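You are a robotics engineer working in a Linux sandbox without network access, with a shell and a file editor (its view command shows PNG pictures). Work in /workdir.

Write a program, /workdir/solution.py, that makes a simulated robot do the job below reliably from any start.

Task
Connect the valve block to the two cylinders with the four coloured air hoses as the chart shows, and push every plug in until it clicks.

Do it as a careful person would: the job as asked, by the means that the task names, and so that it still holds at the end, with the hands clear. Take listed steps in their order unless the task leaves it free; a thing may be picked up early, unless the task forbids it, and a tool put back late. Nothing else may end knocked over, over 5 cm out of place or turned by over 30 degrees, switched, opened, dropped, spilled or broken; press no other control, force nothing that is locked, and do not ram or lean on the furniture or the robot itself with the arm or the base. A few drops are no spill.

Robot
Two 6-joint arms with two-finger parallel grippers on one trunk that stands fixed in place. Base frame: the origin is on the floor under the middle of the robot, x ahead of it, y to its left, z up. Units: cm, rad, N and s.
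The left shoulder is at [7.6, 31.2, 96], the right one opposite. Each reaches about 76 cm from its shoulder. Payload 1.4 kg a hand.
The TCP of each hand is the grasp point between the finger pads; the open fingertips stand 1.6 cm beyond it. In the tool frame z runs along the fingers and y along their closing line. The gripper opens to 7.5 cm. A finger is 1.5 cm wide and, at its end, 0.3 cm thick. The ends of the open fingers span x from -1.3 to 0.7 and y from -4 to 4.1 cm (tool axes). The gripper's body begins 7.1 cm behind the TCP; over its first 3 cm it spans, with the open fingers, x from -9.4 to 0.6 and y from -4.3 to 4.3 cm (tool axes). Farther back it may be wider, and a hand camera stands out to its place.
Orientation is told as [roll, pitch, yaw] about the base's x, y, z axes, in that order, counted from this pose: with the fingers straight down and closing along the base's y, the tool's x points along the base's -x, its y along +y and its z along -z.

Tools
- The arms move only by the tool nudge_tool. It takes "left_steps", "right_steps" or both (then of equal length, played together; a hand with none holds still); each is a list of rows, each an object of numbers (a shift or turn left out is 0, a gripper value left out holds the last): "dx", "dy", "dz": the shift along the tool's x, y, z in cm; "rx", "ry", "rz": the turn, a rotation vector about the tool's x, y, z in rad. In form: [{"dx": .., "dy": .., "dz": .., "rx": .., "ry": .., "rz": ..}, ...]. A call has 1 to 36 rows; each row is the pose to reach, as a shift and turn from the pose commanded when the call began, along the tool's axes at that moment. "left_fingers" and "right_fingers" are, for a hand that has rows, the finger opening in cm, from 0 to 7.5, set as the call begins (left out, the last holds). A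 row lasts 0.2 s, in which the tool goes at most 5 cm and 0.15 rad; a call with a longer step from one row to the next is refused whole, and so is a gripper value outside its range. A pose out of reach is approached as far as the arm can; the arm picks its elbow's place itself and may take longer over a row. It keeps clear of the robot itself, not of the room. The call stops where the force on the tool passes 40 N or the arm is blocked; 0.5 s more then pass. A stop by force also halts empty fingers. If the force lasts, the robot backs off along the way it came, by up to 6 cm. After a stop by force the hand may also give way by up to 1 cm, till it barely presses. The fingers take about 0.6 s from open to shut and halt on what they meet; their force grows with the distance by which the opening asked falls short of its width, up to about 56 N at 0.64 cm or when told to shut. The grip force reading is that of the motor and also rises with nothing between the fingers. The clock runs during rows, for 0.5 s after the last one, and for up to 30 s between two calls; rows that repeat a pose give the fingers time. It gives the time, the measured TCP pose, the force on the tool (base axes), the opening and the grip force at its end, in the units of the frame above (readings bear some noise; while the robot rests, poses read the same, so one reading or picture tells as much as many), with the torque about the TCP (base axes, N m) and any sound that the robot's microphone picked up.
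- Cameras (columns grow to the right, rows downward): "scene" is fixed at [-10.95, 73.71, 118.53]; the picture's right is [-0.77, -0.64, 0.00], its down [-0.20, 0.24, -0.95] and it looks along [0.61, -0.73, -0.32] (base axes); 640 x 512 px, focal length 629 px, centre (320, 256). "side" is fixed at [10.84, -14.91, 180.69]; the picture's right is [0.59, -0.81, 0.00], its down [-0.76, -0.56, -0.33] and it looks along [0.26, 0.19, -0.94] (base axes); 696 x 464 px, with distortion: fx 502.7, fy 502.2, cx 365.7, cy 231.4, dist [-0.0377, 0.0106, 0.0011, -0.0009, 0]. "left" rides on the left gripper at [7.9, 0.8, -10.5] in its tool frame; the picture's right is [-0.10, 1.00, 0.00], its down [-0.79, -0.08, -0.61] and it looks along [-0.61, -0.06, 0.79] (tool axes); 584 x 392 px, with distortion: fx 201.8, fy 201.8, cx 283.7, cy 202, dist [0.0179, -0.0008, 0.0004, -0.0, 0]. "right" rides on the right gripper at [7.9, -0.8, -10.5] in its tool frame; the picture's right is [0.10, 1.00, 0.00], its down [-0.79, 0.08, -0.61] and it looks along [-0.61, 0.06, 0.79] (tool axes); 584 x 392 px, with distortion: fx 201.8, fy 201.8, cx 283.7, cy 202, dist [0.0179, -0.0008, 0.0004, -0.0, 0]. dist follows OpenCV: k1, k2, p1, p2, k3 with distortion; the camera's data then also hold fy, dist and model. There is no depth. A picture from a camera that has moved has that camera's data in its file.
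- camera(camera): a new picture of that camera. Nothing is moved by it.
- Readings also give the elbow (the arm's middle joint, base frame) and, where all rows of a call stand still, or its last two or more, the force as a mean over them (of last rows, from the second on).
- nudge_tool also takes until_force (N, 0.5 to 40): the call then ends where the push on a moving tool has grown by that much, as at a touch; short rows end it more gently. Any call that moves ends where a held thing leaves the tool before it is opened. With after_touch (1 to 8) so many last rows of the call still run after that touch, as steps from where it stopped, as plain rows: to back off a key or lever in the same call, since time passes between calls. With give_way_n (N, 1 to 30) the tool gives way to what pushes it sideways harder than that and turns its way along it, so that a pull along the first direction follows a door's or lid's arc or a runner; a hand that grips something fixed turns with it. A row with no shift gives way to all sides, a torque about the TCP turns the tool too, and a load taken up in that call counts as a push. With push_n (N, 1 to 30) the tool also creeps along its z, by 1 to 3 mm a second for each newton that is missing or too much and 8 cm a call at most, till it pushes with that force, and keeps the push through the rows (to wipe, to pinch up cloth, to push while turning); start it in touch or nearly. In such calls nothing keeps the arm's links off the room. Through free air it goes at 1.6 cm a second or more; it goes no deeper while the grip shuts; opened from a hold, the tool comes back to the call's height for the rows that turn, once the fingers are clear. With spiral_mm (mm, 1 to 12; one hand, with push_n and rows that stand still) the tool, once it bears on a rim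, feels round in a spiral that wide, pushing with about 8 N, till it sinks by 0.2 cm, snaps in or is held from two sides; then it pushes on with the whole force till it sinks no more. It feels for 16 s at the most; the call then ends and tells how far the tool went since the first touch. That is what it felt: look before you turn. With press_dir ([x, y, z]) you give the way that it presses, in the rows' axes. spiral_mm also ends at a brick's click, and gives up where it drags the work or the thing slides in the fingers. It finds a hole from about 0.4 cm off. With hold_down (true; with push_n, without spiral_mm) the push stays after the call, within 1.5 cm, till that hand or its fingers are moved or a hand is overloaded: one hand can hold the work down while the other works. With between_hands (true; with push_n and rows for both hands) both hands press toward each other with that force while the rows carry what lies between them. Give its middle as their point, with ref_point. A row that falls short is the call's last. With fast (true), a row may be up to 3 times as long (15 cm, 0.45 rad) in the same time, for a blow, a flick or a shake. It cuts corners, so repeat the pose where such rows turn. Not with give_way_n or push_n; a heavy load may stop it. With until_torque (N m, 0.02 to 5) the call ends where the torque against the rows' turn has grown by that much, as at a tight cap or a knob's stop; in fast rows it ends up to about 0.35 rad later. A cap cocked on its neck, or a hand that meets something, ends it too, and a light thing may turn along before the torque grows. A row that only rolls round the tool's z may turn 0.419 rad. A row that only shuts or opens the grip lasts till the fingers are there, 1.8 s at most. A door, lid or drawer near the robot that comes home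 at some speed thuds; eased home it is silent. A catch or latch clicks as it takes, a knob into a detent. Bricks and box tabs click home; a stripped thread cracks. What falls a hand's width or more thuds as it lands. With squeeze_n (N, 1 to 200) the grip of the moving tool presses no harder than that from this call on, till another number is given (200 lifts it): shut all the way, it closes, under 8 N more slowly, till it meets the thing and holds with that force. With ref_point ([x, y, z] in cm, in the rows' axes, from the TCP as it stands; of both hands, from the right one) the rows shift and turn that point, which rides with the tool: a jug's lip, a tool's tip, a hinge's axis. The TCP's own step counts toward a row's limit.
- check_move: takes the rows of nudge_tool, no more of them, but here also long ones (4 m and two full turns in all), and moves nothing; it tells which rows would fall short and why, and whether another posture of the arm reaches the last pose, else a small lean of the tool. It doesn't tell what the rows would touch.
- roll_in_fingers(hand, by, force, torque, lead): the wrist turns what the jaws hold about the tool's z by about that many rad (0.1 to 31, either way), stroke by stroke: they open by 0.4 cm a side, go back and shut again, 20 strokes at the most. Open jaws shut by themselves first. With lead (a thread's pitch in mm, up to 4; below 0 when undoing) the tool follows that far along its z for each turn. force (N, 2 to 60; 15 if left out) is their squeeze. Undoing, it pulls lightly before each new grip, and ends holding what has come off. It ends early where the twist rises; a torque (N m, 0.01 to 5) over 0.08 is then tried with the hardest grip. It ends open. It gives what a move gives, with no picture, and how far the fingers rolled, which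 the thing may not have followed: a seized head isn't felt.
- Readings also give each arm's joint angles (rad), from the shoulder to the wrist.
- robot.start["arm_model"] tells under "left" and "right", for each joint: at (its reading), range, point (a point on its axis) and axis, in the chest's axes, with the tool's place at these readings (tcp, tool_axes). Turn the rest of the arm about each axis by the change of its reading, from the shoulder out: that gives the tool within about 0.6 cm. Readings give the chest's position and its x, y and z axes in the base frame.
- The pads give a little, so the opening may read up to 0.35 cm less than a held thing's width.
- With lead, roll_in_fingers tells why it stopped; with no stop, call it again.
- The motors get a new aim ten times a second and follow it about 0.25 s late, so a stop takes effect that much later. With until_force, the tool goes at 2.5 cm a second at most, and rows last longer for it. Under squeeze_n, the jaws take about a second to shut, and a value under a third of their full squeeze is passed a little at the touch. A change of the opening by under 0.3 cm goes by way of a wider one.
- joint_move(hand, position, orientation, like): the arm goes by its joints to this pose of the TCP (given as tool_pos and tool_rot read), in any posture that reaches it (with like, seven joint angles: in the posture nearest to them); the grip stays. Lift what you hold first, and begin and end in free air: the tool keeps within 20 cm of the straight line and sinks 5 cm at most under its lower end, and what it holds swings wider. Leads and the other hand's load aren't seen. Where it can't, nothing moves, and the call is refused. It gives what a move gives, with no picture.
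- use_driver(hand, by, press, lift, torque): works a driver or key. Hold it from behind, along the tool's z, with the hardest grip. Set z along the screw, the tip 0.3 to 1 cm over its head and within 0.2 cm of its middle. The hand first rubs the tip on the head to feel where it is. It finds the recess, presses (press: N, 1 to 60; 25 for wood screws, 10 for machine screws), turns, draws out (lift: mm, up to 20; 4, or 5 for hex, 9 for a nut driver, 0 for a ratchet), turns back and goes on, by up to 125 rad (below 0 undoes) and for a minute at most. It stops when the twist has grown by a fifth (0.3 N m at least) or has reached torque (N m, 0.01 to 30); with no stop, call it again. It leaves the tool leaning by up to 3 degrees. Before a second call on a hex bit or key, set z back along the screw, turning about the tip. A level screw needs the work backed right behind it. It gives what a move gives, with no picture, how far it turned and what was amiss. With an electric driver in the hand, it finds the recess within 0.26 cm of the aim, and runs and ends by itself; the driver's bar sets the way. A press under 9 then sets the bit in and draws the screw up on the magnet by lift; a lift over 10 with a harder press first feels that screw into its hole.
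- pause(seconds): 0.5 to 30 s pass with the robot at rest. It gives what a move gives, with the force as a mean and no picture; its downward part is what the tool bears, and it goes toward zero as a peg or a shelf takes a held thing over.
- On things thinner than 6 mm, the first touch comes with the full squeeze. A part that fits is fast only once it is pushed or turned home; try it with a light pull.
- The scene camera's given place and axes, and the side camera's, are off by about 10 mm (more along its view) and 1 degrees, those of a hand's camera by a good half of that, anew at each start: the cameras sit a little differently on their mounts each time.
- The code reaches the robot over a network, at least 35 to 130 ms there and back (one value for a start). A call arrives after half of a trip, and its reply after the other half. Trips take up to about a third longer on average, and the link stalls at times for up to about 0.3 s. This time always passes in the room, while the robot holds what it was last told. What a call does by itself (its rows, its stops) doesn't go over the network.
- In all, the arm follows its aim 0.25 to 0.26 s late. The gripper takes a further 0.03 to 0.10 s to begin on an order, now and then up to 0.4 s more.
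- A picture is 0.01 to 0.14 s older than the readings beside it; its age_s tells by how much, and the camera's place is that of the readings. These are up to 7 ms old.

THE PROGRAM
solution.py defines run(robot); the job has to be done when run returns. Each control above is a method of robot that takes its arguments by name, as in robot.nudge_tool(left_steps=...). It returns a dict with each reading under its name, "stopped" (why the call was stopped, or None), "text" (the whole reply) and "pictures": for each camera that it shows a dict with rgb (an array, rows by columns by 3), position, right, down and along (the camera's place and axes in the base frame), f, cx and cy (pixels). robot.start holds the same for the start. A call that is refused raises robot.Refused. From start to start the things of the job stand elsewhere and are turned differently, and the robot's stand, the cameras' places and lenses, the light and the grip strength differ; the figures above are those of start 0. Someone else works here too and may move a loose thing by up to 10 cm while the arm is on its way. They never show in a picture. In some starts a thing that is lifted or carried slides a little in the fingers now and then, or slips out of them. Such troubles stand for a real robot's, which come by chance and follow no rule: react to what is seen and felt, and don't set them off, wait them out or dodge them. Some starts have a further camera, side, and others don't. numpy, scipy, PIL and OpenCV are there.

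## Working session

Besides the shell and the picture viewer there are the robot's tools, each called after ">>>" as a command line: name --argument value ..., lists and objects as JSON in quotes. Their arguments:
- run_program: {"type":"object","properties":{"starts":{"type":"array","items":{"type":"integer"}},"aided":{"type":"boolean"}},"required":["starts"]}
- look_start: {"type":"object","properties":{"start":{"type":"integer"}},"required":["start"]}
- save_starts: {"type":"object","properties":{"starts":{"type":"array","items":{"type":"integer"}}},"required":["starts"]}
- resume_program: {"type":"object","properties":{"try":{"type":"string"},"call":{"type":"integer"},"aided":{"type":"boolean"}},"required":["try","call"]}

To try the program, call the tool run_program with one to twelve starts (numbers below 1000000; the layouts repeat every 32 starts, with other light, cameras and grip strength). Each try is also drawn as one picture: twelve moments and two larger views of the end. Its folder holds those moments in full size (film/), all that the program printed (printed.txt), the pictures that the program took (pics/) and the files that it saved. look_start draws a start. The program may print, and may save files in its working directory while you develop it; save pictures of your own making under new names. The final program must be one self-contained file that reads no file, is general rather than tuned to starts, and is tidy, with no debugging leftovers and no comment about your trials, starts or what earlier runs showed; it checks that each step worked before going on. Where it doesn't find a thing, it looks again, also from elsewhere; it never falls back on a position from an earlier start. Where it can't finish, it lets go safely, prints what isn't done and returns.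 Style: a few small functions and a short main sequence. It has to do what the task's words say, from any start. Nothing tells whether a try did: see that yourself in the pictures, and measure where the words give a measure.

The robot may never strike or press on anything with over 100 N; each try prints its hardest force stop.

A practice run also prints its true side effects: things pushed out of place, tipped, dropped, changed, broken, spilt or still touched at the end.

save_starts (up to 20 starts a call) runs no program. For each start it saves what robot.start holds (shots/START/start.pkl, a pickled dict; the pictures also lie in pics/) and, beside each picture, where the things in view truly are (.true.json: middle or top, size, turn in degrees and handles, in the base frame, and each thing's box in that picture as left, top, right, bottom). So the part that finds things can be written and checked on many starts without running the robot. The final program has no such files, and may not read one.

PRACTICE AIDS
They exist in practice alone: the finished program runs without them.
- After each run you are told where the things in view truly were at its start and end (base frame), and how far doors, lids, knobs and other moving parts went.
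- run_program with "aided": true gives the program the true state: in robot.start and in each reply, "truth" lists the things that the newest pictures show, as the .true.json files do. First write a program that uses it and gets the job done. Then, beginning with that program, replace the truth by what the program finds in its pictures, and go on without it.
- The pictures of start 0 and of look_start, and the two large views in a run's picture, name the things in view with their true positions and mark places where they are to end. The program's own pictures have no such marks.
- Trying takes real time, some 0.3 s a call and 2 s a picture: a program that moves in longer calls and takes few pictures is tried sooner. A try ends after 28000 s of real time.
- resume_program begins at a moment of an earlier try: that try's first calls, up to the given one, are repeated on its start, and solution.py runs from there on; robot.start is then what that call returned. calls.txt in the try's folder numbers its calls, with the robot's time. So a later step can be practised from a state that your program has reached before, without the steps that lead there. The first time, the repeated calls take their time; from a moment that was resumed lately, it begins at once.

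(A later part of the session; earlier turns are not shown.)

>>> run_program --starts '[432,433,434,435,436,437,438,439,448,449,451,454]'

```text
start 432: the program ran to its end; ended at 632 s after 357 calls; force stops 0; side effects: none; picture: runs/056_start432/film.png
truly, at the start (base frame, cm): red air hose middle [48.3, -34.4, 74.8]; red plug middle [59.0, -38.0, 75.2], turned 171.0 degrees; red plug middle [56.3, -42.9, 74.9], turned -133.0 degrees; yellow air hose middle [41.3, 22.2, 74.4]; yellow plug middle [51.9, 28.3, 74.9], turned 15.0 degrees; yellow plug middle [53.5, 22.3, 74.9], turned 18.0 degrees; blue air hose middle [45.7, -35.3, 74.9]; blue plug middle [54.6, -26.8, 74.9], turned -159.0 degrees; blue plug middle [57.3, -31.7, 74.9], turned -149.0 degrees; green air hose middle [32.2, 41.4, 74.4]; green plug middle [44.5, 42.3, 74.9], turned -10.0 degrees; green plug middle [43.3, 36.2, 74.9], turned -10.0 degrees
truly, at the end (base frame, cm): red air hose middle [35.2, 7.7, 76.6]; red plug middle [46.9, 11.2, 78.5], turned -35.0 degrees; red plug middle [46.9, 4.3, 78.5], turned 41.0 degrees; yellow air hose middle [36.3, -10.4, 76.4]; yellow plug middle [46.9, 0.1, 78.5], turned -8.0 degrees; yellow plug middle [46.9, -20.8, 78.5], turned -65.0 degrees; blue air hose middle [36.3, 6.4, 76.7]; blue plug middle [46.9, 16.8, 78.5], turned -71.0 degrees; blue plug middle [46.9, -4.1, 78.5], turned 59.0 degrees; green air hose middle [35.2, -11.7, 76.5]; green plug middle [46.9, -8.3, 78.5], turned -14.0 degrees; green plug middle [46.9, -15.2, 78.5], turned -36.0 degrees
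All eight plugs clicked home.

start 433: the program ran to its end; ended at 867 s after 479 calls; force stops 0; side effects: none; picture: runs/056_start433/film.png
truly, at the start (base frame, cm): red air hose middle [42.5, -46.4, 74.4]; red plug middle [54.5, -46.2, 74.9], turned -21.0 degrees; red plug middle [53.6, -51.9, 74.9], turned -14.0 degrees; yellow air hose middle [40.0, 18.0, 74.4]; yellow plug middle [51.0, 23.5, 74.9], turned 12.0 degrees; yellow plug middle [52.3, 17.4, 74.9], turned 14.0 degrees; blue air hose middle [40.2, -33.3, 74.6]; blue plug middle [51.5, -32.1, 75.1], turned -166.0 degrees; blue plug middle [51.1, -37.2, 74.9], turned 179.0 degrees; green air hose middle [44.5, 37.9, 74.4]; green plug middle [56.8, 39.2, 74.9], turned -9.0 degrees; green plug middle [55.8, 33.0, 74.9], turned -7.0 degrees
truly, at the end (base frame, cm): red air hose middle [35.1, 2.7, 77.1]; red plug middle [46.9, 6.2, 78.5], turned -69.0 degrees; red plug middle [46.9, -0.7, 78.5], turned 79.0 degrees; yellow air hose middle [37.5, -12.0, 77.5]; yellow plug middle [46.8, -4.9, 78.5], turned -2.0 degrees; yellow plug middle [46.7, -25.8, 78.5], turned 70.0 degrees; blue air hose middle [36.8, 3.1, 77.3]; blue plug middle [46.8, -9.0, 78.5], turned 91.0 degrees; blue plug middle [46.9, 11.8, 78.5], turned -91.0 degrees; green air hose middle [35.0, -16.6, 77.2]; green plug middle [46.9, -13.3, 78.5], turned 2.0 degrees; green plug middle [46.8, -20.2, 78.4], turned -48.0 degrees
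All eight plugs clicked home.

start 434: the program ran to its end; ended at 560 s after 355 calls; force stops 0; side effects: none; picture: runs/056_start434/film.png
truly, at the start (base frame, cm): red air hose middle [41.0, -41.0, 74.4]; red plug middle [53.2, -40.8, 74.9], turned -13.0 degrees; red plug middle [51.8, -46.9, 74.9], turned -13.0 degrees; yellow air hose middle [47.3, 27.2, 74.4]; yellow plug middle [59.6, 27.6, 74.9], turned -12.0 degrees; yellow plug middle [58.2, 21.6, 74.9], turned -10.0 degrees; blue air hose middle [31.8, -17.7, 74.4]; blue plug middle [43.2, -13.2, 74.9], turned 7.0 degrees; blue plug middle [43.9, -19.4, 74.9], turned 7.0 degrees; green air hose middle [59.1, 35.4, 74.4]; green plug middle [70.1, 40.9, 74.9], turned 12.0 degrees; green plug middle [71.4, 34.8, 74.9], turned 13.0 degrees
truly, at the end (base frame, cm): red air hose middle [35.2, 7.8, 76.8]; red plug middle [46.9, 11.2, 78.5], turned -112.0 degrees; red plug middle [46.9, 4.3, 78.5], turned 26.0 degrees; yellow air hose middle [36.3, -10.3, 76.4]; yellow plug middle [46.9, 0.1, 78.5], turned -57.0 degrees; yellow plug middle [46.9, -20.8, 78.5], turned 62.0 degrees; blue air hose middle [36.2, 6.3, 76.8]; blue plug middle [46.9, 16.8, 78.5], turned -79.0 degrees; blue plug middle [46.9, -4.1, 78.5], turned 56.0 degrees; green air hose middle [35.2, -11.7, 76.4]; green plug middle [46.9, -8.3, 78.5], turned -1.0 degrees; green plug middle [46.9, -15.2, 78.5], turned 5.0 degrees
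All eight plugs clicked home.

start 435: the program ran to its end; ended at 463 s after 290 calls; force stops 0; side effects: none; picture: runs/056_start435/film.png
truly, at the start (base frame, cm): red air hose middle [46.4, -35.3, 74.4]; red plug middle [58.4, -37.9, 74.9], turned -26.0 degrees; red plug middle [55.6, -43.4, 74.9], turned -26.0 degrees; yellow air hose middle [39.6, 34.2, 74.4]; yellow plug middle [50.9, 29.5, 74.9], turned -37.0 degrees; yellow plug middle [47.1, 24.6, 74.9], turned -35.0 degrees; blue air hose middle [49.4, -20.0, 74.4]; blue plug middle [61.7, -22.1, 74.9], turned -17.0 degrees; blue plug middle [58.8, -27.6, 74.9], turned -25.0 degrees; green air hose middle [39.6, 47.9, 74.4]; green plug middle [51.7, 46.2, 74.9], turned -23.0 degrees; green plug middle [49.3, 40.5, 74.9], turned -22.0 degrees
truly, at the end (base frame, cm): red air hose middle [40.2, 12.7, 76.8]; red plug middle [51.9, 16.2, 78.5], turned -156.0 degrees; red plug middle [51.9, 9.3, 78.5], turned 17.0 degrees; yellow air hose middle [41.3, -5.3, 76.3]; yellow plug middle [51.9, 5.1, 78.5], turned -34.0 degrees; yellow plug middle [51.9, -15.8, 78.5], turned 15.0 degrees; blue air hose middle [41.3, 11.0, 76.7]; blue plug middle [51.9, 21.8, 78.5], turned -65.0 degrees; blue plug middle [51.9, 0.9, 78.5], turned -31.0 degrees; green air hose middle [40.2, -6.7, 76.5]; green plug middle [51.9, -3.3, 78.5], turned -47.0 degrees; green plug middle [51.9, -10.2, 78.4], turned 39.0 degrees
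All eight plugs clicked home.

start 436: the program ran to its end; ended at 483 s after 290 calls; force stops 0; side effects: none; picture: runs/056_start436/film.png
truly, at the start (base frame, cm): red air hose middle [44.3, -37.5, 74.4]; red plug middle [56.0, -33.8, 74.9], turned 4.0 degrees; red plug middle [56.3, -40.0, 74.9], turned 4.0 degrees; yellow air hose middle [36.7, 18.8, 74.4]; yellow plug middle [48.0, 23.7, 74.9], turned 10.0 degrees; yellow plug middle [48.9, 17.5, 74.9], turned 10.0 degrees; blue air hose middle [35.9, -20.1, 74.4]; blue plug middle [47.0, -14.9, 74.9], turned 12.0 degrees; blue plug middle [48.1, -21.0, 74.9], turned 7.0 degrees; green air hose middle [55.0, 32.8, 74.4]; green plug middle [64.7, 40.3, 74.9], turned 23.0 degrees; green plug middle [67.2, 34.6, 74.9], turned 24.0 degrees
truly, at the end (base frame, cm): red air hose middle [40.2, 12.8, 76.7]; red plug middle [51.9, 16.2, 78.5], turned 84.0 degrees; red plug middle [51.9, 9.3, 78.5], turned 24.0 degrees; yellow air hose middle [41.3, -5.3, 76.4]; yellow plug middle [51.9, 5.1, 78.5], turned -83.0 degrees; yellow plug middle [51.9, -15.8, 78.5], turned 82.0 degrees; blue air hose middle [41.2, 11.3, 76.8]; blue plug middle [51.9, 21.8, 78.5], turned 83.0 degrees; blue plug middle [51.9, 0.9, 78.5], turned 68.0 degrees; green air hose middle [40.2, -6.7, 76.5]; green plug middle [51.9, -3.3, 78.5], turned -74.0 degrees; green plug middle [51.9, -10.2, 78.5], turned 20.0 degrees
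All eight plugs clicked home.

start 437: the program ran to its end; ended at 512 s after 317 calls; force stops 0; side effects: none; picture: runs/056_start437/film.png
truly, at the start (base frame, cm): red air hose middle [50.4, -44.8, 74.4]; red plug middle [62.6, -46.4, 74.9], turned -22.0 degrees; red plug middle [60.2, -52.2, 74.9], turned -22.0 degrees; yellow air hose middle [45.1, 22.0, 74.6]; yellow plug middle [57.2, 23.8, 74.9], turned 175.0 degrees; yellow plug middle [56.7, 17.9, 74.9], turned 52.0 degrees; blue air hose middle [32.1, -22.3, 74.4]; blue plug middle [44.1, -25.2, 74.9], turned -29.0 degrees; blue plug middle [41.1, -30.7, 74.9], turned -26.0 degrees; green air hose middle [53.7, 24.2, 74.4]; green plug middle [63.5, 31.3, 74.9], turned 5.0 degrees; green plug middle [66.0, 25.6, 74.9], turned 15.0 degrees
truly, at the end (base frame, cm): red air hose middle [35.2, 2.7, 76.8]; red plug middle [46.9, 6.2, 78.5], turned -100.0 degrees; red plug middle [46.9, -0.7, 78.5], turned -108.0 degrees; yellow air hose middle [36.3, -15.3, 76.3]; yellow plug middle [46.9, -4.9, 78.5], turned 62.0 degrees; yellow plug middle [46.8, -25.8, 78.5], turned 56.0 degrees; blue air hose middle [36.2, 1.3, 76.7]; blue plug middle [46.9, 11.8, 78.5], turned -85.0 degrees; blue plug middle [46.9, -9.1, 78.5], turned -50.0 degrees; green air hose middle [35.2, -16.7, 76.4]; green plug middle [46.9, -13.3, 78.5], turned 18.0 degrees; green plug middle [46.9, -20.2, 78.5], turned -54.0 degrees
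All eight plugs clicked home.

start 438: the program ran to its end; ended at 468 s after 290 calls; force stops 0; side effects: none; picture: runs/056_start438/film.png
truly, at the start (base frame, cm): red air hose middle [54.1, -28.9, 74.4]; red plug middle [66.0, -26.0, 74.9], turned 0.0 degrees; red plug middle [66.0, -32.2, 74.9], turned -1.0 degrees; yellow air hose middle [44.1, 33.0, 74.4]; yellow plug middle [56.2, 31.2, 74.9], turned -23.0 degrees; yellow plug middle [53.7, 25.5, 74.9], turned -21.0 degrees; blue air hose middle [47.9, -28.4, 74.6]; blue plug middle [55.9, -19.4, 74.9], turned -39.0 degrees; blue plug middle [58.5, -22.8, 74.9], turned -118.0 degrees; green air hose middle [57.6, 40.4, 74.4]; green plug middle [69.8, 39.1, 74.9], turned -21.0 degrees; green plug middle [67.6, 33.3, 74.9], turned -20.0 degrees
truly, at the end (base frame, cm): red air hose middle [35.2, 12.8, 76.7]; red plug middle [46.9, 16.2, 78.5], turned -93.0 degrees; red plug middle [46.9, 9.3, 78.5], turned 66.0 degrees; yellow air hose middle [36.3, -5.3, 76.4]; yellow plug middle [46.9, 5.1, 78.5], turned -81.0 degrees; yellow plug middle [46.9, -15.8, 78.5], turned -46.0 degrees; blue air hose middle [36.2, 11.3, 76.7]; blue plug middle [46.9, 21.8, 78.5], turned -80.0 degrees; blue plug middle [46.9, 0.9, 78.5], turned 80.0 degrees; green air hose middle [35.2, -6.7, 76.5]; green plug middle [46.9, -3.3, 78.5], turned -71.0 degrees; green plug middle [46.9, -10.2, 78.5], turned 60.0 degrees
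All eight plugs clicked home.

start 439: the program ran to its end; ended at 680 s after 389 calls; force stops 0; side effects: none; picture: runs/056_start439/film.png
truly, at the start (base frame, cm): red air hose middle [55.3, -39.1, 74.8]; red plug middle [67.4, -35.8, 74.9], turned 21.0 degrees; red plug middle [66.9, -41.9, 74.9], turned 17.0 degrees; yellow air hose middle [55.0, 19.4, 74.9]; yellow plug middle [60.9, 16.7, 74.9], turned -168.0 degrees; yellow plug middle [62.1, 10.7, 74.9], turned 9.0 degrees; blue air hose middle [46.4, -36.6, 74.4]; blue plug middle [55.9, -28.8, 74.9], turned 23.0 degrees; blue plug middle [58.4, -34.4, 74.9], turned 26.0 degrees; green air hose middle [37.9, 46.8, 74.4]; green plug middle [49.9, 44.2, 74.9], turned -27.0 degrees; green plug middle [47.1, 38.7, 74.9], turned -25.0 degrees
truly, at the end (base frame, cm): red air hose middle [35.2, 6.6, 77.3]; red plug middle [46.9, 11.2, 78.5], turned -89.0 degrees; red plug middle [46.9, 4.3, 78.5], turned 73.0 degrees; yellow air hose middle [37.4, -8.1, 76.8]; yellow plug middle [46.9, 0.1, 78.5], turned -64.0 degrees; yellow plug middle [46.9, -20.8, 78.5], turned -81.0 degrees; blue air hose middle [36.1, 6.2, 76.9]; blue plug middle [46.9, 16.8, 78.5], turned -56.0 degrees; blue plug middle [46.9, -4.1, 78.5], turned 44.0 degrees; green air hose middle [35.2, -11.7, 76.7]; green plug middle [46.9, -8.3, 78.5], turned -78.0 degrees; green plug middle [46.9, -15.2, 78.5], turned -98.0 degrees
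All eight plugs clicked home.

start 448: the program ran to its end; ended at 492 s after 309 calls; force stops 0; side effects: none; picture: runs/056_start448/film.png
truly, at the start (base frame, cm): red air hose middle [50.4, -31.4, 74.4]; red plug middle [63.1, -32.9, 74.9], turned -5.0 degrees; red plug middle [59.5, -38.0, 74.9], turned -41.0 degrees; yellow air hose middle [34.7, 27.3, 74.4]; yellow plug middle [47.0, 27.3, 74.9], turned 42.0 degrees; yellow plug middle [45.3, 21.3, 74.9], turned -10.0 degrees; blue air hose middle [44.1, -23.3, 74.4]; blue plug middle [56.4, -22.7, 74.9], turned -14.0 degrees; blue plug middle [55.1, -28.8, 74.9], turned -48.0 degrees; green air hose middle [52.7, 30.5, 74.4]; green plug middle [62.1, 35.4, 74.9], turned 57.0 degrees; green plug middle [65.4, 30.2, 74.9], turned 13.0 degrees
truly, at the end (base frame, cm): red air hose middle [35.6, 10.1, 77.1]; red plug middle [46.9, 16.2, 78.5], turned -93.0 degrees; red plug middle [46.9, 9.3, 78.5], turned 2.0 degrees; yellow air hose middle [36.3, -5.3, 76.3]; yellow plug middle [46.9, 5.1, 78.5], turned 83.0 degrees; yellow plug middle [46.9, -15.8, 78.5], turned 83.0 degrees; blue air hose middle [36.2, 11.4, 76.7]; blue plug middle [46.9, 21.8, 78.5], turned 62.0 degrees; blue plug middle [46.9, 0.9, 78.5], turned 60.0 degrees; green air hose middle [36.3, -3.0, 76.8]; green plug middle [46.9, -3.3, 78.5], turned 86.0 degrees; green plug middle [46.9, -10.2, 78.5], turned 83.0 degrees
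All eight plugs clicked home.

start 449: the program ran to its end; ended at 492 s after 319 calls; force stops 0; side effects: none; picture: runs/056_start449/film.png
truly, at the start (base frame, cm): red air hose middle [43.2, -38.6, 74.4]; red plug middle [55.3, -40.3, 74.9], turned -22.0 degrees; red plug middle [53.0, -46.0, 74.9], turned -22.0 degrees; yellow air hose middle [36.2, 22.4, 74.4]; yellow plug middle [45.4, 30.6, 74.9], turned 27.0 degrees; yellow plug middle [48.2, 25.0, 74.9], turned 30.0 degrees; blue air hose middle [34.2, -27.9, 74.4]; blue plug middle [44.6, -21.3, 74.9], turned 17.0 degrees; blue plug middle [46.4, -27.2, 74.9], turned 20.0 degrees; green air hose middle [49.0, 42.6, 74.4]; green plug middle [61.1, 40.4, 74.9], turned -25.0 degrees; green plug middle [58.4, 34.8, 74.9], turned -24.0 degrees
truly, at the end (base frame, cm): red air hose middle [35.2, 7.8, 76.7]; red plug middle [46.9, 11.2, 78.5], turned -96.0 degrees; red plug middle [46.9, 4.3, 78.5], turned 26.0 degrees; yellow air hose middle [36.3, -10.4, 76.4]; yellow plug middle [46.9, 0.1, 78.5], turned 32.0 degrees; yellow plug middle [46.9, -20.8, 78.5], turned 64.0 degrees; blue air hose middle [36.3, 6.4, 76.7]; blue plug middle [46.9, 16.8, 78.5], turned -81.0 degrees; blue plug middle [46.9, -4.1, 78.5], turned 63.0 degrees; green air hose middle [35.2, -11.7, 76.5]; green plug middle [46.9, -8.3, 78.5], turned -13.0 degrees; green plug middle [46.9, -15.2, 78.5], turned 66.0 degrees
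All eight plugs clicked home.

start 451: the program ran to its end; ended at 546 s after 334 calls; force stops 0; side effects: none; picture: runs/056_start451/film.png
truly, at the start (base frame, cm): red air hose middle [57.9, -39.0, 74.9]; red plug middle [70.6, -37.5, 74.9], turned 15.0 degrees; red plug middle [68.2, -43.3, 74.9], turned -106.0 degrees; yellow air hose middle [46.3, 24.1, 74.4]; yellow plug middle [58.6, 22.0, 74.9], turned -17.0 degrees; yellow plug middle [55.7, 16.5, 74.9], turned -10.0 degrees; blue air hose middle [45.7, -37.7, 74.4]; blue plug middle [55.2, -29.9, 74.9], turned 23.0 degrees; blue plug middle [57.8, -35.6, 74.9], turned 1.0 degrees; green air hose middle [51.2, 33.3, 74.4]; green plug middle [63.3, 34.4, 74.9], turned -23.0 degrees; green plug middle [62.6, 28.2, 74.9], turned -16.0 degrees
truly, at the end (base frame, cm): red air hose middle [35.7, -0.1, 77.7]; red plug middle [46.9, 6.2, 78.5], turned -93.0 degrees; red plug middle [46.9, -0.7, 78.5], turned -56.0 degrees; yellow air hose middle [36.3, -15.4, 76.4]; yellow plug middle [46.9, -4.9, 78.5], turned 0.0 degrees; yellow plug middle [46.9, -25.8, 78.5], turned -20.0 degrees; blue air hose middle [36.2, 1.4, 76.7]; blue plug middle [46.9, 11.8, 78.5], turned -18.0 degrees; blue plug middle [46.9, -9.1, 78.5], turned 32.0 degrees; green air hose middle [35.2, -16.7, 76.5]; green plug middle [46.9, -13.3, 78.5], turned -59.0 degrees; green plug middle [46.9, -20.2, 78.5], turned -33.0 degrees
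All eight plugs clicked home.

start 454: the program ran to its end; ended at 522 s after 326 calls; force stops 0; side effects: none; picture: runs/056_start454/film.png
truly, at the start (base frame, cm): red air hose middle [55.2, -18.1, 75.1]; red plug middle [66.8, -15.6, 74.9], turned -176.0 degrees; red plug middle [66.9, -21.8, 74.9], turned 21.0 degrees; yellow air hose middle [44.0, 37.1, 74.4]; yellow plug middle [56.3, 38.1, 74.9], turned -10.0 degrees; yellow plug middle [55.2, 32.0, 74.9], turned -7.0 degrees; blue air hose middle [40.0, -19.0, 74.4]; blue plug middle [52.1, -17.2, 74.9], turned -4.0 degrees; blue plug middle [51.4, -23.4, 74.9], turned -3.0 degrees; green air hose middle [43.7, 47.9, 74.4]; green plug middle [55.7, 50.3, 74.9], turned -4.0 degrees; green plug middle [55.4, 44.1, 74.9], turned -2.0 degrees
truly, at the end (base frame, cm): red air hose middle [35.3, 18.5, 77.2]; red plug middle [46.9, 21.2, 78.5], turned -80.0 degrees; red plug middle [46.9, 14.3, 78.5], turned -51.0 degrees; yellow air hose middle [36.3, -0.4, 76.4]; yellow plug middle [46.9, 10.1, 78.5], turned -49.0 degrees; yellow plug middle [46.9, -10.8, 78.5], turned -83.0 degrees; blue air hose middle [36.2, 16.3, 76.8]; blue plug middle [46.9, 26.8, 78.5], turned -71.0 degrees; blue plug middle [46.9, 5.9, 78.5], turned 70.0 degrees; green air hose middle [35.2, -1.7, 76.5]; green plug middle [46.9, 1.7, 78.5], turned -40.0 degrees; green plug middle [46.9, -5.2, 78.5], turned 77.0 degrees
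All eight plugs clicked home.
```

```bash
cd /workdir; cmp solution.py dev/keep/v12.py && ls runs/056_start433 runs/056_start433/film | head -30; head -5 runs/056_start433/calls.txt | cut -c1-200; grep -il "thud\|left the tool" runs/056_*/*.txt | head -20
```

```text
runs/056_start433:
calls.txt
film
film.png
pics
printed.txt
solution.py

runs/056_start433/film:
00_0s.png
01_36s.png
02_63s.png
03_108s.png
04_137s.png
05_196s.png
06_258s.png
07_371s.png
08_461s.png
09_634s.png
10_744s.png
11_867s.png
1 2.9 s nudge_tool
2 5.8 s nudge_tool
3 5.9 s camera
4 9.9 s nudge_tool
5 10.0 s camera
```

View /workdir/runs/056_start433/film.png

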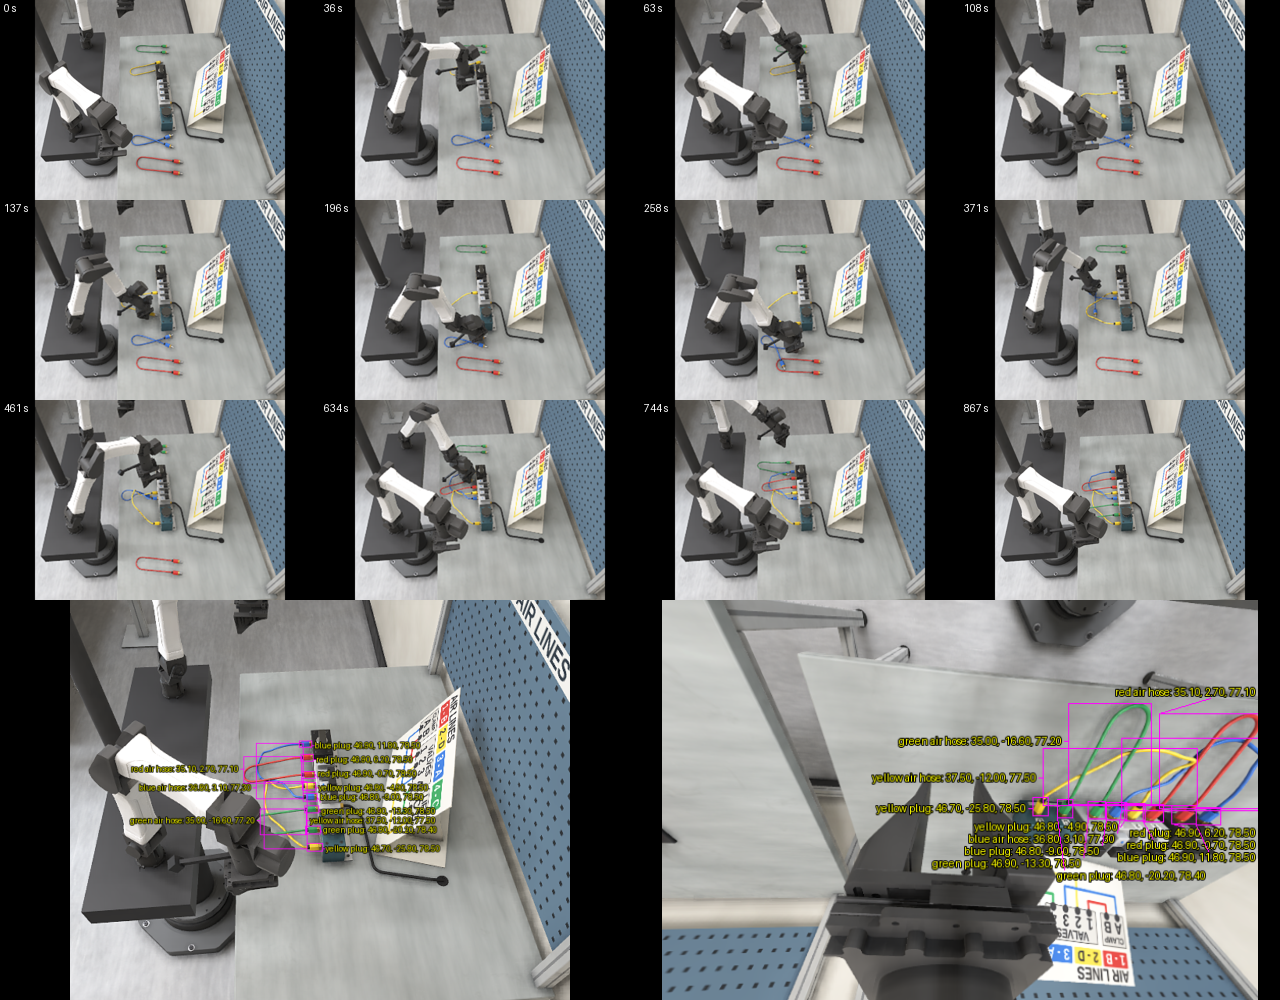

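>>> run_program --starts '[440,441,442,443,444,445,446,447,450,457,464,471]'

```text
start 440: the program ran to its end; ended at 473 s after 291 calls; force stops 0; side effects: none; picture: runs/057_start440/film.png
truly, at the start (base frame, cm): red air hose middle [52.4, -40.8, 74.4]; red plug middle [64.6, -40.2, 74.9], turned -11.0 degrees; red plug middle [63.4, -46.3, 74.9], turned -11.0 degrees; yellow air hose middle [32.9, 12.1, 74.4]; yellow plug middle [44.2, 17.1, 74.9], turned 9.0 degrees; yellow plug middle [45.2, 11.0, 74.9], turned 12.0 degrees; blue air hose middle [33.0, -31.0, 74.4]; blue plug middle [43.7, -24.9, 74.9], turned 14.0 degrees; blue plug middle [45.3, -30.9, 74.9], turned 17.0 degrees; green air hose middle [43.4, 39.5, 74.4]; green plug middle [55.7, 39.9, 74.9], turned -13.0 degrees; green plug middle [54.4, 33.9, 74.9], turned -11.0 degrees
truly, at the end (base frame, cm): red air hose middle [35.2, 7.8, 76.8]; red plug middle [46.9, 11.2, 78.5], turned -103.0 degrees; red plug middle [46.9, 4.3, 78.5], turned 112.0 degrees; yellow air hose middle [36.3, -10.3, 76.3]; yellow plug middle [46.9, 0.1, 78.5], turned 30.0 degrees; yellow plug middle [46.9, -20.8, 78.5], turned 40.0 degrees; blue air hose middle [36.2, 6.3, 76.7]; blue plug middle [46.9, 16.8, 78.5], turned 56.0 degrees; blue plug middle [46.9, -4.1, 78.5], turned 16.0 degrees; green air hose middle [35.2, -11.7, 76.5]; green plug middle [46.9, -8.3, 78.5], turned -27.0 degrees; green plug middle [46.9, -15.2, 78.5], turned 84.0 degrees
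All eight plugs clicked home.

start 441: the program ran to its end; ended at 462 s after 290 calls; force stops 0; side effects: none; picture: runs/057_start441/film.png
truly, at the start (base frame, cm): red air hose middle [41.5, -39.8, 74.4]; red plug middle [53.7, -39.8, 74.9], turned -14.0 degrees; red plug middle [52.2, -45.8, 74.9], turned -14.0 degrees; yellow air hose middle [44.1, 20.4, 74.4]; yellow plug middle [53.1, 28.2, 74.9], turned 33.0 degrees; yellow plug middle [56.4, 23.0, 74.9], turned 11.0 degrees; blue air hose middle [44.7, -24.6, 74.4]; blue plug middle [56.8, -28.1, 74.9], turned -22.0 degrees; blue plug middle [53.1, -33.1, 74.9], turned -34.0 degrees; green air hose middle [42.5, 36.1, 74.4]; green plug middle [53.5, 41.5, 74.9], turned 11.0 degrees; green plug middle [54.8, 35.5, 74.9], turned 13.0 degrees
truly, at the end (base frame, cm): red air hose middle [35.2, 7.7, 76.7]; red plug middle [46.9, 11.2, 78.5], turned -9.0 degrees; red plug middle [46.9, 4.3, 78.5], turned 7.0 degrees; yellow air hose middle [36.5, -9.7, 76.4]; yellow plug middle [46.9, 0.1, 78.5], turned 54.0 degrees; yellow plug middle [46.9, -20.8, 78.5], turned 85.0 degrees; blue air hose middle [36.3, 5.9, 76.7]; blue plug middle [46.9, 16.8, 78.5], turned -85.0 degrees; blue plug middle [46.9, -4.1, 78.5], turned 16.0 degrees; green air hose middle [35.2, -11.7, 76.6]; green plug middle [46.9, -8.3, 78.5], turned 19.0 degrees; green plug middle [46.9, -15.2, 78.5], turned 64.0 degrees
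All eight plugs clicked home.

start 442: the program ran to its end; ended at 594 s after 354 calls; force stops 0; side effects: none; picture: runs/057_start442/film.png
truly, at the start (base frame, cm): red air hose middle [46.6, -54.5, 74.4]; red plug middle [56.6, -47.5, 74.9], turned 21.0 degrees; red plug middle [58.8, -53.3, 74.9], turned 21.0 degrees; yellow air hose middle [57.4, 19.2, 74.4]; yellow plug middle [69.6, 19.3, 74.9], turned -14.0 degrees; yellow plug middle [68.1, 13.3, 74.9], turned -12.0 degrees; blue air hose middle [44.1, -41.4, 74.4]; blue plug middle [54.9, -35.7, 74.9], turned 12.0 degrees; blue plug middle [56.3, -41.7, 74.9], turned 16.0 degrees; green air hose middle [45.5, 33.3, 74.4]; green plug middle [57.7, 32.0, 74.9], turned -21.0 degrees; green plug middle [55.6, 26.2, 74.9], turned -19.0 degrees
truly, at the end (base frame, cm): red air hose middle [35.2, -2.3, 76.7]; red plug middle [46.9, 1.2, 78.5], turned -95.0 degrees; red plug middle [46.9, -5.7, 78.5], turned 61.0 degrees; yellow air hose middle [36.3, -20.3, 76.4]; yellow plug middle [46.9, -9.9, 78.5], turned -40.0 degrees; yellow plug middle [46.9, -30.8, 78.5], turned -75.0 degrees; blue air hose middle [36.2, -3.6, 76.7]; blue plug middle [46.9, 6.8, 78.5], turned -72.0 degrees; blue plug middle [46.9, -14.0, 78.5], turned -39.0 degrees; green air hose middle [35.2, -21.8, 76.5]; green plug middle [46.9, -18.3, 78.5], turned -1.0 degrees; green plug middle [46.9, -25.2, 78.5], turned 73.0 degrees
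All eight plugs clicked home.

start 443: the program ran to its end; ended at 477 s after 290 calls; force stops 0; side effects: none; picture: runs/057_start443/film.png
truly, at the start (base frame, cm): red air hose middle [57.5, -41.2, 74.4]; red plug middle [65.5, -31.9, 74.9], turned 35.0 degrees; red plug middle [69.0, -37.0, 74.9], turned 35.0 degrees; yellow air hose middle [32.4, 33.0, 74.4]; yellow plug middle [44.7, 32.2, 74.9], turned -18.0 degrees; yellow plug middle [42.7, 26.3, 74.9], turned -16.0 degrees; blue air hose middle [43.3, -22.2, 74.4]; blue plug middle [55.4, -19.8, 74.9], turned -5.0 degrees; blue plug middle [55.0, -26.0, 74.9], turned -1.0 degrees; green air hose middle [49.8, 50.4, 74.4]; green plug middle [61.7, 47.3, 74.9], turned -30.0 degrees; green plug middle [58.6, 41.9, 74.9], turned -28.0 degrees
truly, at the end (base frame, cm): red air hose middle [35.2, 12.8, 76.7]; red plug middle [46.9, 16.2, 78.5], turned -155.0 degrees; red plug middle [46.9, 9.3, 78.5], turned 51.0 degrees; yellow air hose middle [36.3, -5.4, 76.4]; yellow plug middle [46.9, 5.1, 78.5], turned -75.0 degrees; yellow plug middle [46.9, -15.8, 78.5], turned -50.0 degrees; blue air hose middle [36.2, 11.3, 76.7]; blue plug middle [46.9, 21.8, 78.5], turned -62.0 degrees; blue plug middle [46.9, 0.9, 78.5], turned -13.0 degrees; green air hose middle [35.2, -6.7, 76.5]; green plug middle [46.9, -3.3, 78.5], turned -49.0 degrees; green plug middle [46.9, -10.2, 78.5], turned 41.0 degrees
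All eight plugs clicked home.

start 444: the program ran to its end; ended at 552 s after 338 calls; force stops 0; side effects: none; picture: runs/057_start444/film.png
truly, at the start (base frame, cm): red air hose middle [56.6, -42.1, 74.4]; red plug middle [68.4, -38.6, 74.9], turned 2.0 degrees; red plug middle [68.6, -44.8, 74.9], turned 2.0 degrees; yellow air hose middle [45.7, 29.0, 74.4]; yellow plug middle [57.7, 26.4, 74.9], turned -27.0 degrees; yellow plug middle [54.9, 20.8, 74.9], turned -24.0 degrees; blue air hose middle [33.1, -15.5, 74.4]; blue plug middle [45.3, -15.3, 74.9], turned -16.0 degrees; blue plug middle [43.9, -21.4, 74.9], turned -12.0 degrees; green air hose middle [33.0, 37.3, 74.4]; green plug middle [43.9, 43.2, 74.9], turned 14.0 degrees; green plug middle [45.3, 37.1, 74.9], turned 15.0 degrees
truly, at the end (base frame, cm): red air hose middle [35.2, 7.8, 76.7]; red plug middle [46.9, 11.2, 78.5], turned 69.0 degrees; red plug middle [46.9, 4.3, 78.5], turned 45.0 degrees; yellow air hose middle [36.3, -10.4, 76.4]; yellow plug middle [46.9, 0.1, 78.5], turned -49.0 degrees; yellow plug middle [46.9, -20.8, 78.5], turned -79.0 degrees; blue air hose middle [36.2, 6.3, 76.7]; blue plug middle [46.9, 16.8, 78.5], turned -88.0 degrees; blue plug middle [46.9, -4.1, 78.5], turned 49.0 degrees; green air hose middle [35.1, -11.8, 76.5]; green plug middle [46.7, -8.3, 78.5], turned 27.0 degrees; green plug middle [46.9, -15.2, 78.5], turned -39.0 degrees
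All eight plugs clicked home.

start 445: the program ran to its end; ended at 517 s after 322 calls; force stops 0; side effects: none; picture: runs/057_start445/film.png
truly, at the start (base frame, cm): red air hose middle [35.1, -33.8, 74.9]; red plug middle [46.9, -31.3, 74.9], turned 177.0 degrees; red plug middle [47.1, -36.1, 74.9], turned -179.0 degrees; yellow air hose middle [47.2, 20.9, 74.4]; yellow plug middle [56.3, 27.1, 74.9], turned 42.0 degrees; yellow plug middle [59.9, 22.1, 74.9], turned -8.0 degrees; blue air hose middle [42.1, -31.9, 74.4]; blue plug middle [52.3, -25.5, 74.9], turned 0.0 degrees; blue plug middle [54.9, -32.3, 74.9], turned -3.0 degrees; green air hose middle [58.7, 33.1, 74.4]; green plug middle [70.9, 34.3, 74.9], turned -10.0 degrees; green plug middle [69.9, 28.2, 74.9], turned -8.0 degrees
truly, at the end (base frame, cm): red air hose middle [35.2, 7.8, 76.7]; red plug middle [46.9, 11.2, 78.5], turned -162.0 degrees; red plug middle [46.9, 4.3, 78.5], turned 47.0 degrees; yellow air hose middle [36.7, -9.1, 76.4]; yellow plug middle [46.9, 0.1, 78.5], turned -44.0 degrees; yellow plug middle [46.9, -20.8, 78.5], turned 67.0 degrees; blue air hose middle [36.2, 6.4, 76.7]; blue plug middle [46.9, 16.8, 78.5], turned -65.0 degrees; blue plug middle [46.9, -4.1, 78.5], turned 81.0 degrees; green air hose middle [35.2, -11.8, 76.5]; green plug middle [46.9, -8.3, 78.5], turned -12.0 degrees; green plug middle [46.9, -15.2, 78.5], turned 160.0 degrees
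All eight plugs clicked home.

start 446: the program ran to its end; ended at 477 s after 290 calls; force stops 0; side effects: none; picture: runs/057_start446/film.png
truly, at the start (base frame, cm): red air hose middle [53.5, -43.3, 74.4]; red plug middle [64.9, -38.7, 74.9], turned 8.0 degrees; red plug middle [65.7, -44.9, 74.9], turned 8.0 degrees; yellow air hose middle [35.4, 21.8, 74.4]; yellow plug middle [44.7, 29.8, 74.9], turned 26.0 degrees; yellow plug middle [47.4, 24.2, 74.9], turned 29.0 degrees; blue air hose middle [32.4, -29.4, 74.4]; blue plug middle [40.6, -20.3, 74.9], turned 33.0 degrees; blue plug middle [44.0, -25.4, 74.9], turned 36.0 degrees; green air hose middle [56.2, 42.3, 74.4]; green plug middle [67.6, 37.7, 74.9], turned -37.0 degrees; green plug middle [63.9, 32.8, 74.9], turned -35.0 degrees
truly, at the end (base frame, cm): red air hose middle [35.2, 7.7, 76.7]; red plug middle [46.9, 11.2, 78.5], turned 99.0 degrees; red plug middle [46.9, 4.3, 78.5], turned -2.0 degrees; yellow air hose middle [36.3, -10.3, 76.4]; yellow plug middle [46.9, 0.1, 78.5], turned 61.0 degrees; yellow plug middle [46.9, -20.8, 78.5], turned -86.0 degrees; blue air hose middle [36.2, 6.4, 76.7]; blue plug middle [46.9, 16.8, 78.5], turned -78.0 degrees; blue plug middle [46.9, -4.1, 78.5], turned 72.0 degrees; green air hose middle [35.2, -11.7, 76.5]; green plug middle [46.9, -8.3, 78.5], turned -44.0 degrees; green plug middle [46.9, -15.2, 78.5], turned 82.0 degrees
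All eight plugs clicked home.

start 447: the program ran to its end; ended at 478 s after 291 calls; force stops 0; side effects: none; picture: runs/057_start447/film.png
truly, at the start (base frame, cm): red air hose middle [38.6, -48.3, 74.4]; red plug middle [49.4, -42.6, 74.9], turned 14.0 degrees; red plug middle [50.8, -48.6, 74.9], turned 14.0 degrees; yellow air hose middle [41.8, 29.3, 74.4]; yellow plug middle [53.9, 27.3, 74.9], turned -24.0 degrees; yellow plug middle [51.3, 21.6, 74.9], turned -22.0 degrees; blue air hose middle [33.4, -28.4, 74.4]; blue plug middle [43.1, -20.9, 74.9], turned 22.0 degrees; blue plug middle [45.5, -26.6, 74.9], turned 25.0 degrees; green air hose middle [40.8, 40.8, 74.4]; green plug middle [53.0, 39.9, 74.9], turned -19.0 degrees; green plug middle [51.0, 34.1, 74.9], turned -18.0 degrees
truly, at the end (base frame, cm): red air hose middle [35.2, 7.7, 76.8]; red plug middle [46.9, 11.2, 78.5], turned 98.0 degrees; red plug middle [46.9, 4.3, 78.5], turned 41.0 degrees; yellow air hose middle [36.3, -10.4, 76.4]; yellow plug middle [46.9, 0.1, 78.5], turned -46.0 degrees; yellow plug middle [46.9, -20.8, 78.5], turned 80.0 degrees; blue air hose middle [36.2, 6.3, 76.8]; blue plug middle [46.9, 16.8, 78.5], turned -52.0 degrees; blue plug middle [46.9, -4.1, 78.5], turned 66.0 degrees; green air hose middle [35.2, -11.7, 76.5]; green plug middle [46.9, -8.3, 78.5], turned -68.0 degrees; green plug middle [46.9, -15.2, 78.5], turned -19.0 degrees
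All eight plugs clicked home.

start 450: the program ran to its end; ended at 818 s after 479 calls; force stops 0; side effects: none; picture: runs/057_start450/film.png
truly, at the start (base frame, cm): red air hose middle [47.3, -43.6, 74.4]; red plug middle [58.6, -38.9, 74.9], turned 8.0 degrees; red plug middle [59.5, -45.1, 74.9], turned 8.0 degrees; yellow air hose middle [55.4, 20.6, 78.3]; yellow plug middle [64.1, 27.3, 74.9], turned 17.0 degrees; yellow plug middle [66.4, 21.5, 74.9], turned -36.0 degrees; blue air hose middle [34.9, -37.2, 74.4]; blue plug middle [43.5, -28.4, 74.9], turned 30.0 degrees; blue plug middle [46.7, -33.7, 74.9], turned 33.0 degrees; green air hose middle [36.6, 30.9, 74.4]; green plug middle [48.8, 32.6, 74.9], turned -7.0 degrees; green plug middle [48.1, 26.4, 74.9], turned -5.0 degrees
truly, at the end (base frame, cm): red air hose middle [35.1, 7.6, 76.9]; red plug middle [46.8, 11.2, 78.5], turned -136.0 degrees; red plug middle [46.9, 4.3, 78.5], turned 25.0 degrees; yellow air hose middle [36.0, -10.5, 77.0]; yellow plug middle [46.9, 0.1, 78.5], turned 89.0 degrees; yellow plug middle [46.8, -20.7, 78.5], turned 88.0 degrees; blue air hose middle [36.2, 6.2, 76.9]; blue plug middle [46.9, 16.8, 78.5], turned -89.0 degrees; blue plug middle [46.9, -4.1, 78.5], turned 82.0 degrees; green air hose middle [35.1, -11.7, 77.2]; green plug middle [46.9, -8.3, 78.5], turned -29.0 degrees; green plug middle [46.9, -15.2, 78.5], turned -163.0 degrees
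All eight plugs clicked home.

start 457: the program ran to its end; ended at 511 s after 329 calls; force stops 0; side effects: none; picture: runs/057_start457/film.png
truly, at the start (base frame, cm): red air hose middle [57.3, -33.9, 74.4]; red plug middle [69.6, -34.0, 74.9], turned -15.0 degrees; red plug middle [67.9, -40.0, 74.9], turned -15.0 degrees; yellow air hose middle [49.3, 31.2, 74.4]; yellow plug middle [61.3, 28.4, 74.9], turned -28.0 degrees; yellow plug middle [58.4, 22.9, 74.9], turned -25.0 degrees; blue air hose middle [32.9, -26.6, 74.4]; blue plug middle [45.1, -27.8, 74.9], turned -21.0 degrees; blue plug middle [43.0, -33.6, 74.9], turned -18.0 degrees; green air hose middle [35.1, 40.7, 74.4]; green plug middle [47.2, 38.5, 74.9], turned -25.0 degrees; green plug middle [44.6, 32.9, 74.9], turned -31.0 degrees
truly, at the end (base frame, cm): red air hose middle [35.2, 7.8, 76.7]; red plug middle [46.9, 11.2, 78.5], turned -28.0 degrees; red plug middle [46.9, 4.3, 78.5], turned -58.0 degrees; yellow air hose middle [36.3, -10.3, 76.4]; yellow plug middle [46.9, 0.1, 78.5], turned -58.0 degrees; yellow plug middle [46.9, -20.8, 78.5], turned 78.0 degrees; blue air hose middle [36.2, 6.4, 76.7]; blue plug middle [46.9, 16.8, 78.5], turned -15.0 degrees; blue plug middle [46.9, -4.1, 78.5], turned 51.0 degrees; green air hose middle [35.2, -11.7, 76.5]; green plug middle [46.9, -8.3, 78.5], turned 19.0 degrees; green plug middle [46.9, -15.2, 78.5], turned 95.0 degrees
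All eight plugs clicked home.

start 464: the program ran to its end; ended at 617 s after 356 calls; force stops 0; side effects: none; picture: runs/057_start464/film.png
truly, at the start (base frame, cm): red air hose middle [48.3, -34.4, 74.8]; red plug middle [59.0, -38.0, 75.2], turned 171.0 degrees; red plug middle [56.3, -42.9, 74.9], turned -133.0 degrees; yellow air hose middle [41.3, 22.2, 74.4]; yellow plug middle [51.9, 28.3, 74.9], turned 15.0 degrees; yellow plug middle [53.5, 22.3, 74.9], turned 18.0 degrees; blue air hose middle [45.7, -35.3, 74.9]; blue plug middle [54.6, -26.8, 74.9], turned -159.0 degrees; blue plug middle [57.3, -31.7, 74.9], turned -149.0 degrees; green air hose middle [32.2, 41.4, 74.4]; green plug middle [44.5, 42.3, 74.9], turned -10.0 degrees; green plug middle [43.3, 36.2, 74.9], turned -10.0 degrees
truly, at the end (base frame, cm): red air hose middle [35.2, 7.7, 76.7]; red plug middle [46.9, 11.2, 78.5], turned -69.0 degrees; red plug middle [46.9, 4.3, 78.5], turned 132.0 degrees; yellow air hose middle [36.3, -10.3, 76.4]; yellow plug middle [46.9, 0.1, 78.5], turned 71.0 degrees; yellow plug middle [46.9, -20.8, 78.5], turned 75.0 degrees; blue air hose middle [36.2, 6.3, 76.7]; blue plug middle [46.9, 16.8, 78.5], turned -86.0 degrees; blue plug middle [46.9, -4.1, 78.5], turned 54.0 degrees; green air hose middle [35.2, -11.8, 76.5]; green plug middle [46.9, -8.3, 78.5], turned -10.0 degrees; green plug middle [46.9, -15.2, 78.5], turned 67.0 degrees
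All eight plugs clicked home.

start 471: the program ran to its end; ended at 652 s after 380 calls; force stops 0; side effects: none; picture: runs/057_start471/film.png
truly, at the start (base frame, cm): red air hose middle [55.3, -39.1, 74.8]; red plug middle [67.4, -35.8, 74.9], turned 21.0 degrees; red plug middle [66.9, -41.9, 74.9], turned 17.0 degrees; yellow air hose middle [55.0, 19.4, 74.9]; yellow plug middle [60.9, 16.7, 74.9], turned -168.0 degrees; yellow plug middle [62.1, 10.7, 74.9], turned 9.0 degrees; blue air hose middle [46.4, -36.6, 74.4]; blue plug middle [55.9, -28.8, 74.9], turned 23.0 degrees; blue plug middle [58.4, -34.4, 74.9], turned 26.0 degrees; green air hose middle [37.9, 46.8, 74.4]; green plug middle [49.9, 44.2, 74.9], turned -27.0 degrees; green plug middle [47.1, 38.7, 74.9], turned -25.0 degrees
truly, at the end (base frame, cm): red air hose middle [35.2, 6.7, 77.3]; red plug middle [46.9, 11.2, 78.5], turned -90.0 degrees; red plug middle [46.9, 4.3, 78.5], turned -66.0 degrees; yellow air hose middle [37.4, -8.2, 76.8]; yellow plug middle [46.9, 0.0, 78.5], turned -68.0 degrees; yellow plug middle [46.9, -20.8, 78.5], turned 23.0 degrees; blue air hose middle [36.2, 6.2, 77.0]; blue plug middle [46.9, 16.8, 78.5], turned -36.0 degrees; blue plug middle [46.9, -4.1, 78.5], turned 42.0 degrees; green air hose middle [35.2, -11.7, 76.7]; green plug middle [46.9, -8.3, 78.5], turned -37.0 degrees; green plug middle [46.8, -15.2, 78.5], turned -99.0 degrees
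All eight plugs clicked home.
```

```bash
cd /workdir; cmp solution.py dev/keep/v12.py && cmp solution.py runs/057_start471/solution.py && echo "final file is the one tried"; cat runs/05[67]_*/printed.txt | sort | uniq -c; for d in runs/05[67]_*; do wc -l < $d/calls.txt; done | sort -n | tr '\n' ' '
python3 - <<'E'
import glob, cv2, numpy as np
fs=[sorted(glob.glob(d+'/film/*.png'))[-1] for d in sorted(glob.glob('/workdir/runs/05[67]_start*'))]
ims=[]
for f in fs:
    im=cv2.imread(f); h,w=im.shape[:2]
    im=cv2.resize(im,(320,int(320*h/w)),interpolation=cv2.INTER_AREA); im=cv2.resize(im,(320,256))
    cv2.putText(im,f.split('_start')[1].split('/')[0],(4,18),0,0.6,(0,255,255),2); ims.append(im)
cv2.imwrite('/workdir/dev/out/ends.png',np.vstack([np.hstack(ims[i:i+6]) for i in range(0,24,6)]))
print(len(fs))
E
```

```text
final file is the one tried
     24 All eight plugs clicked home.
290 290 290 290 290 290 291 291 309 317 319 322 326 329 334 338 354 355 356 357 380 389 479 479 24
```

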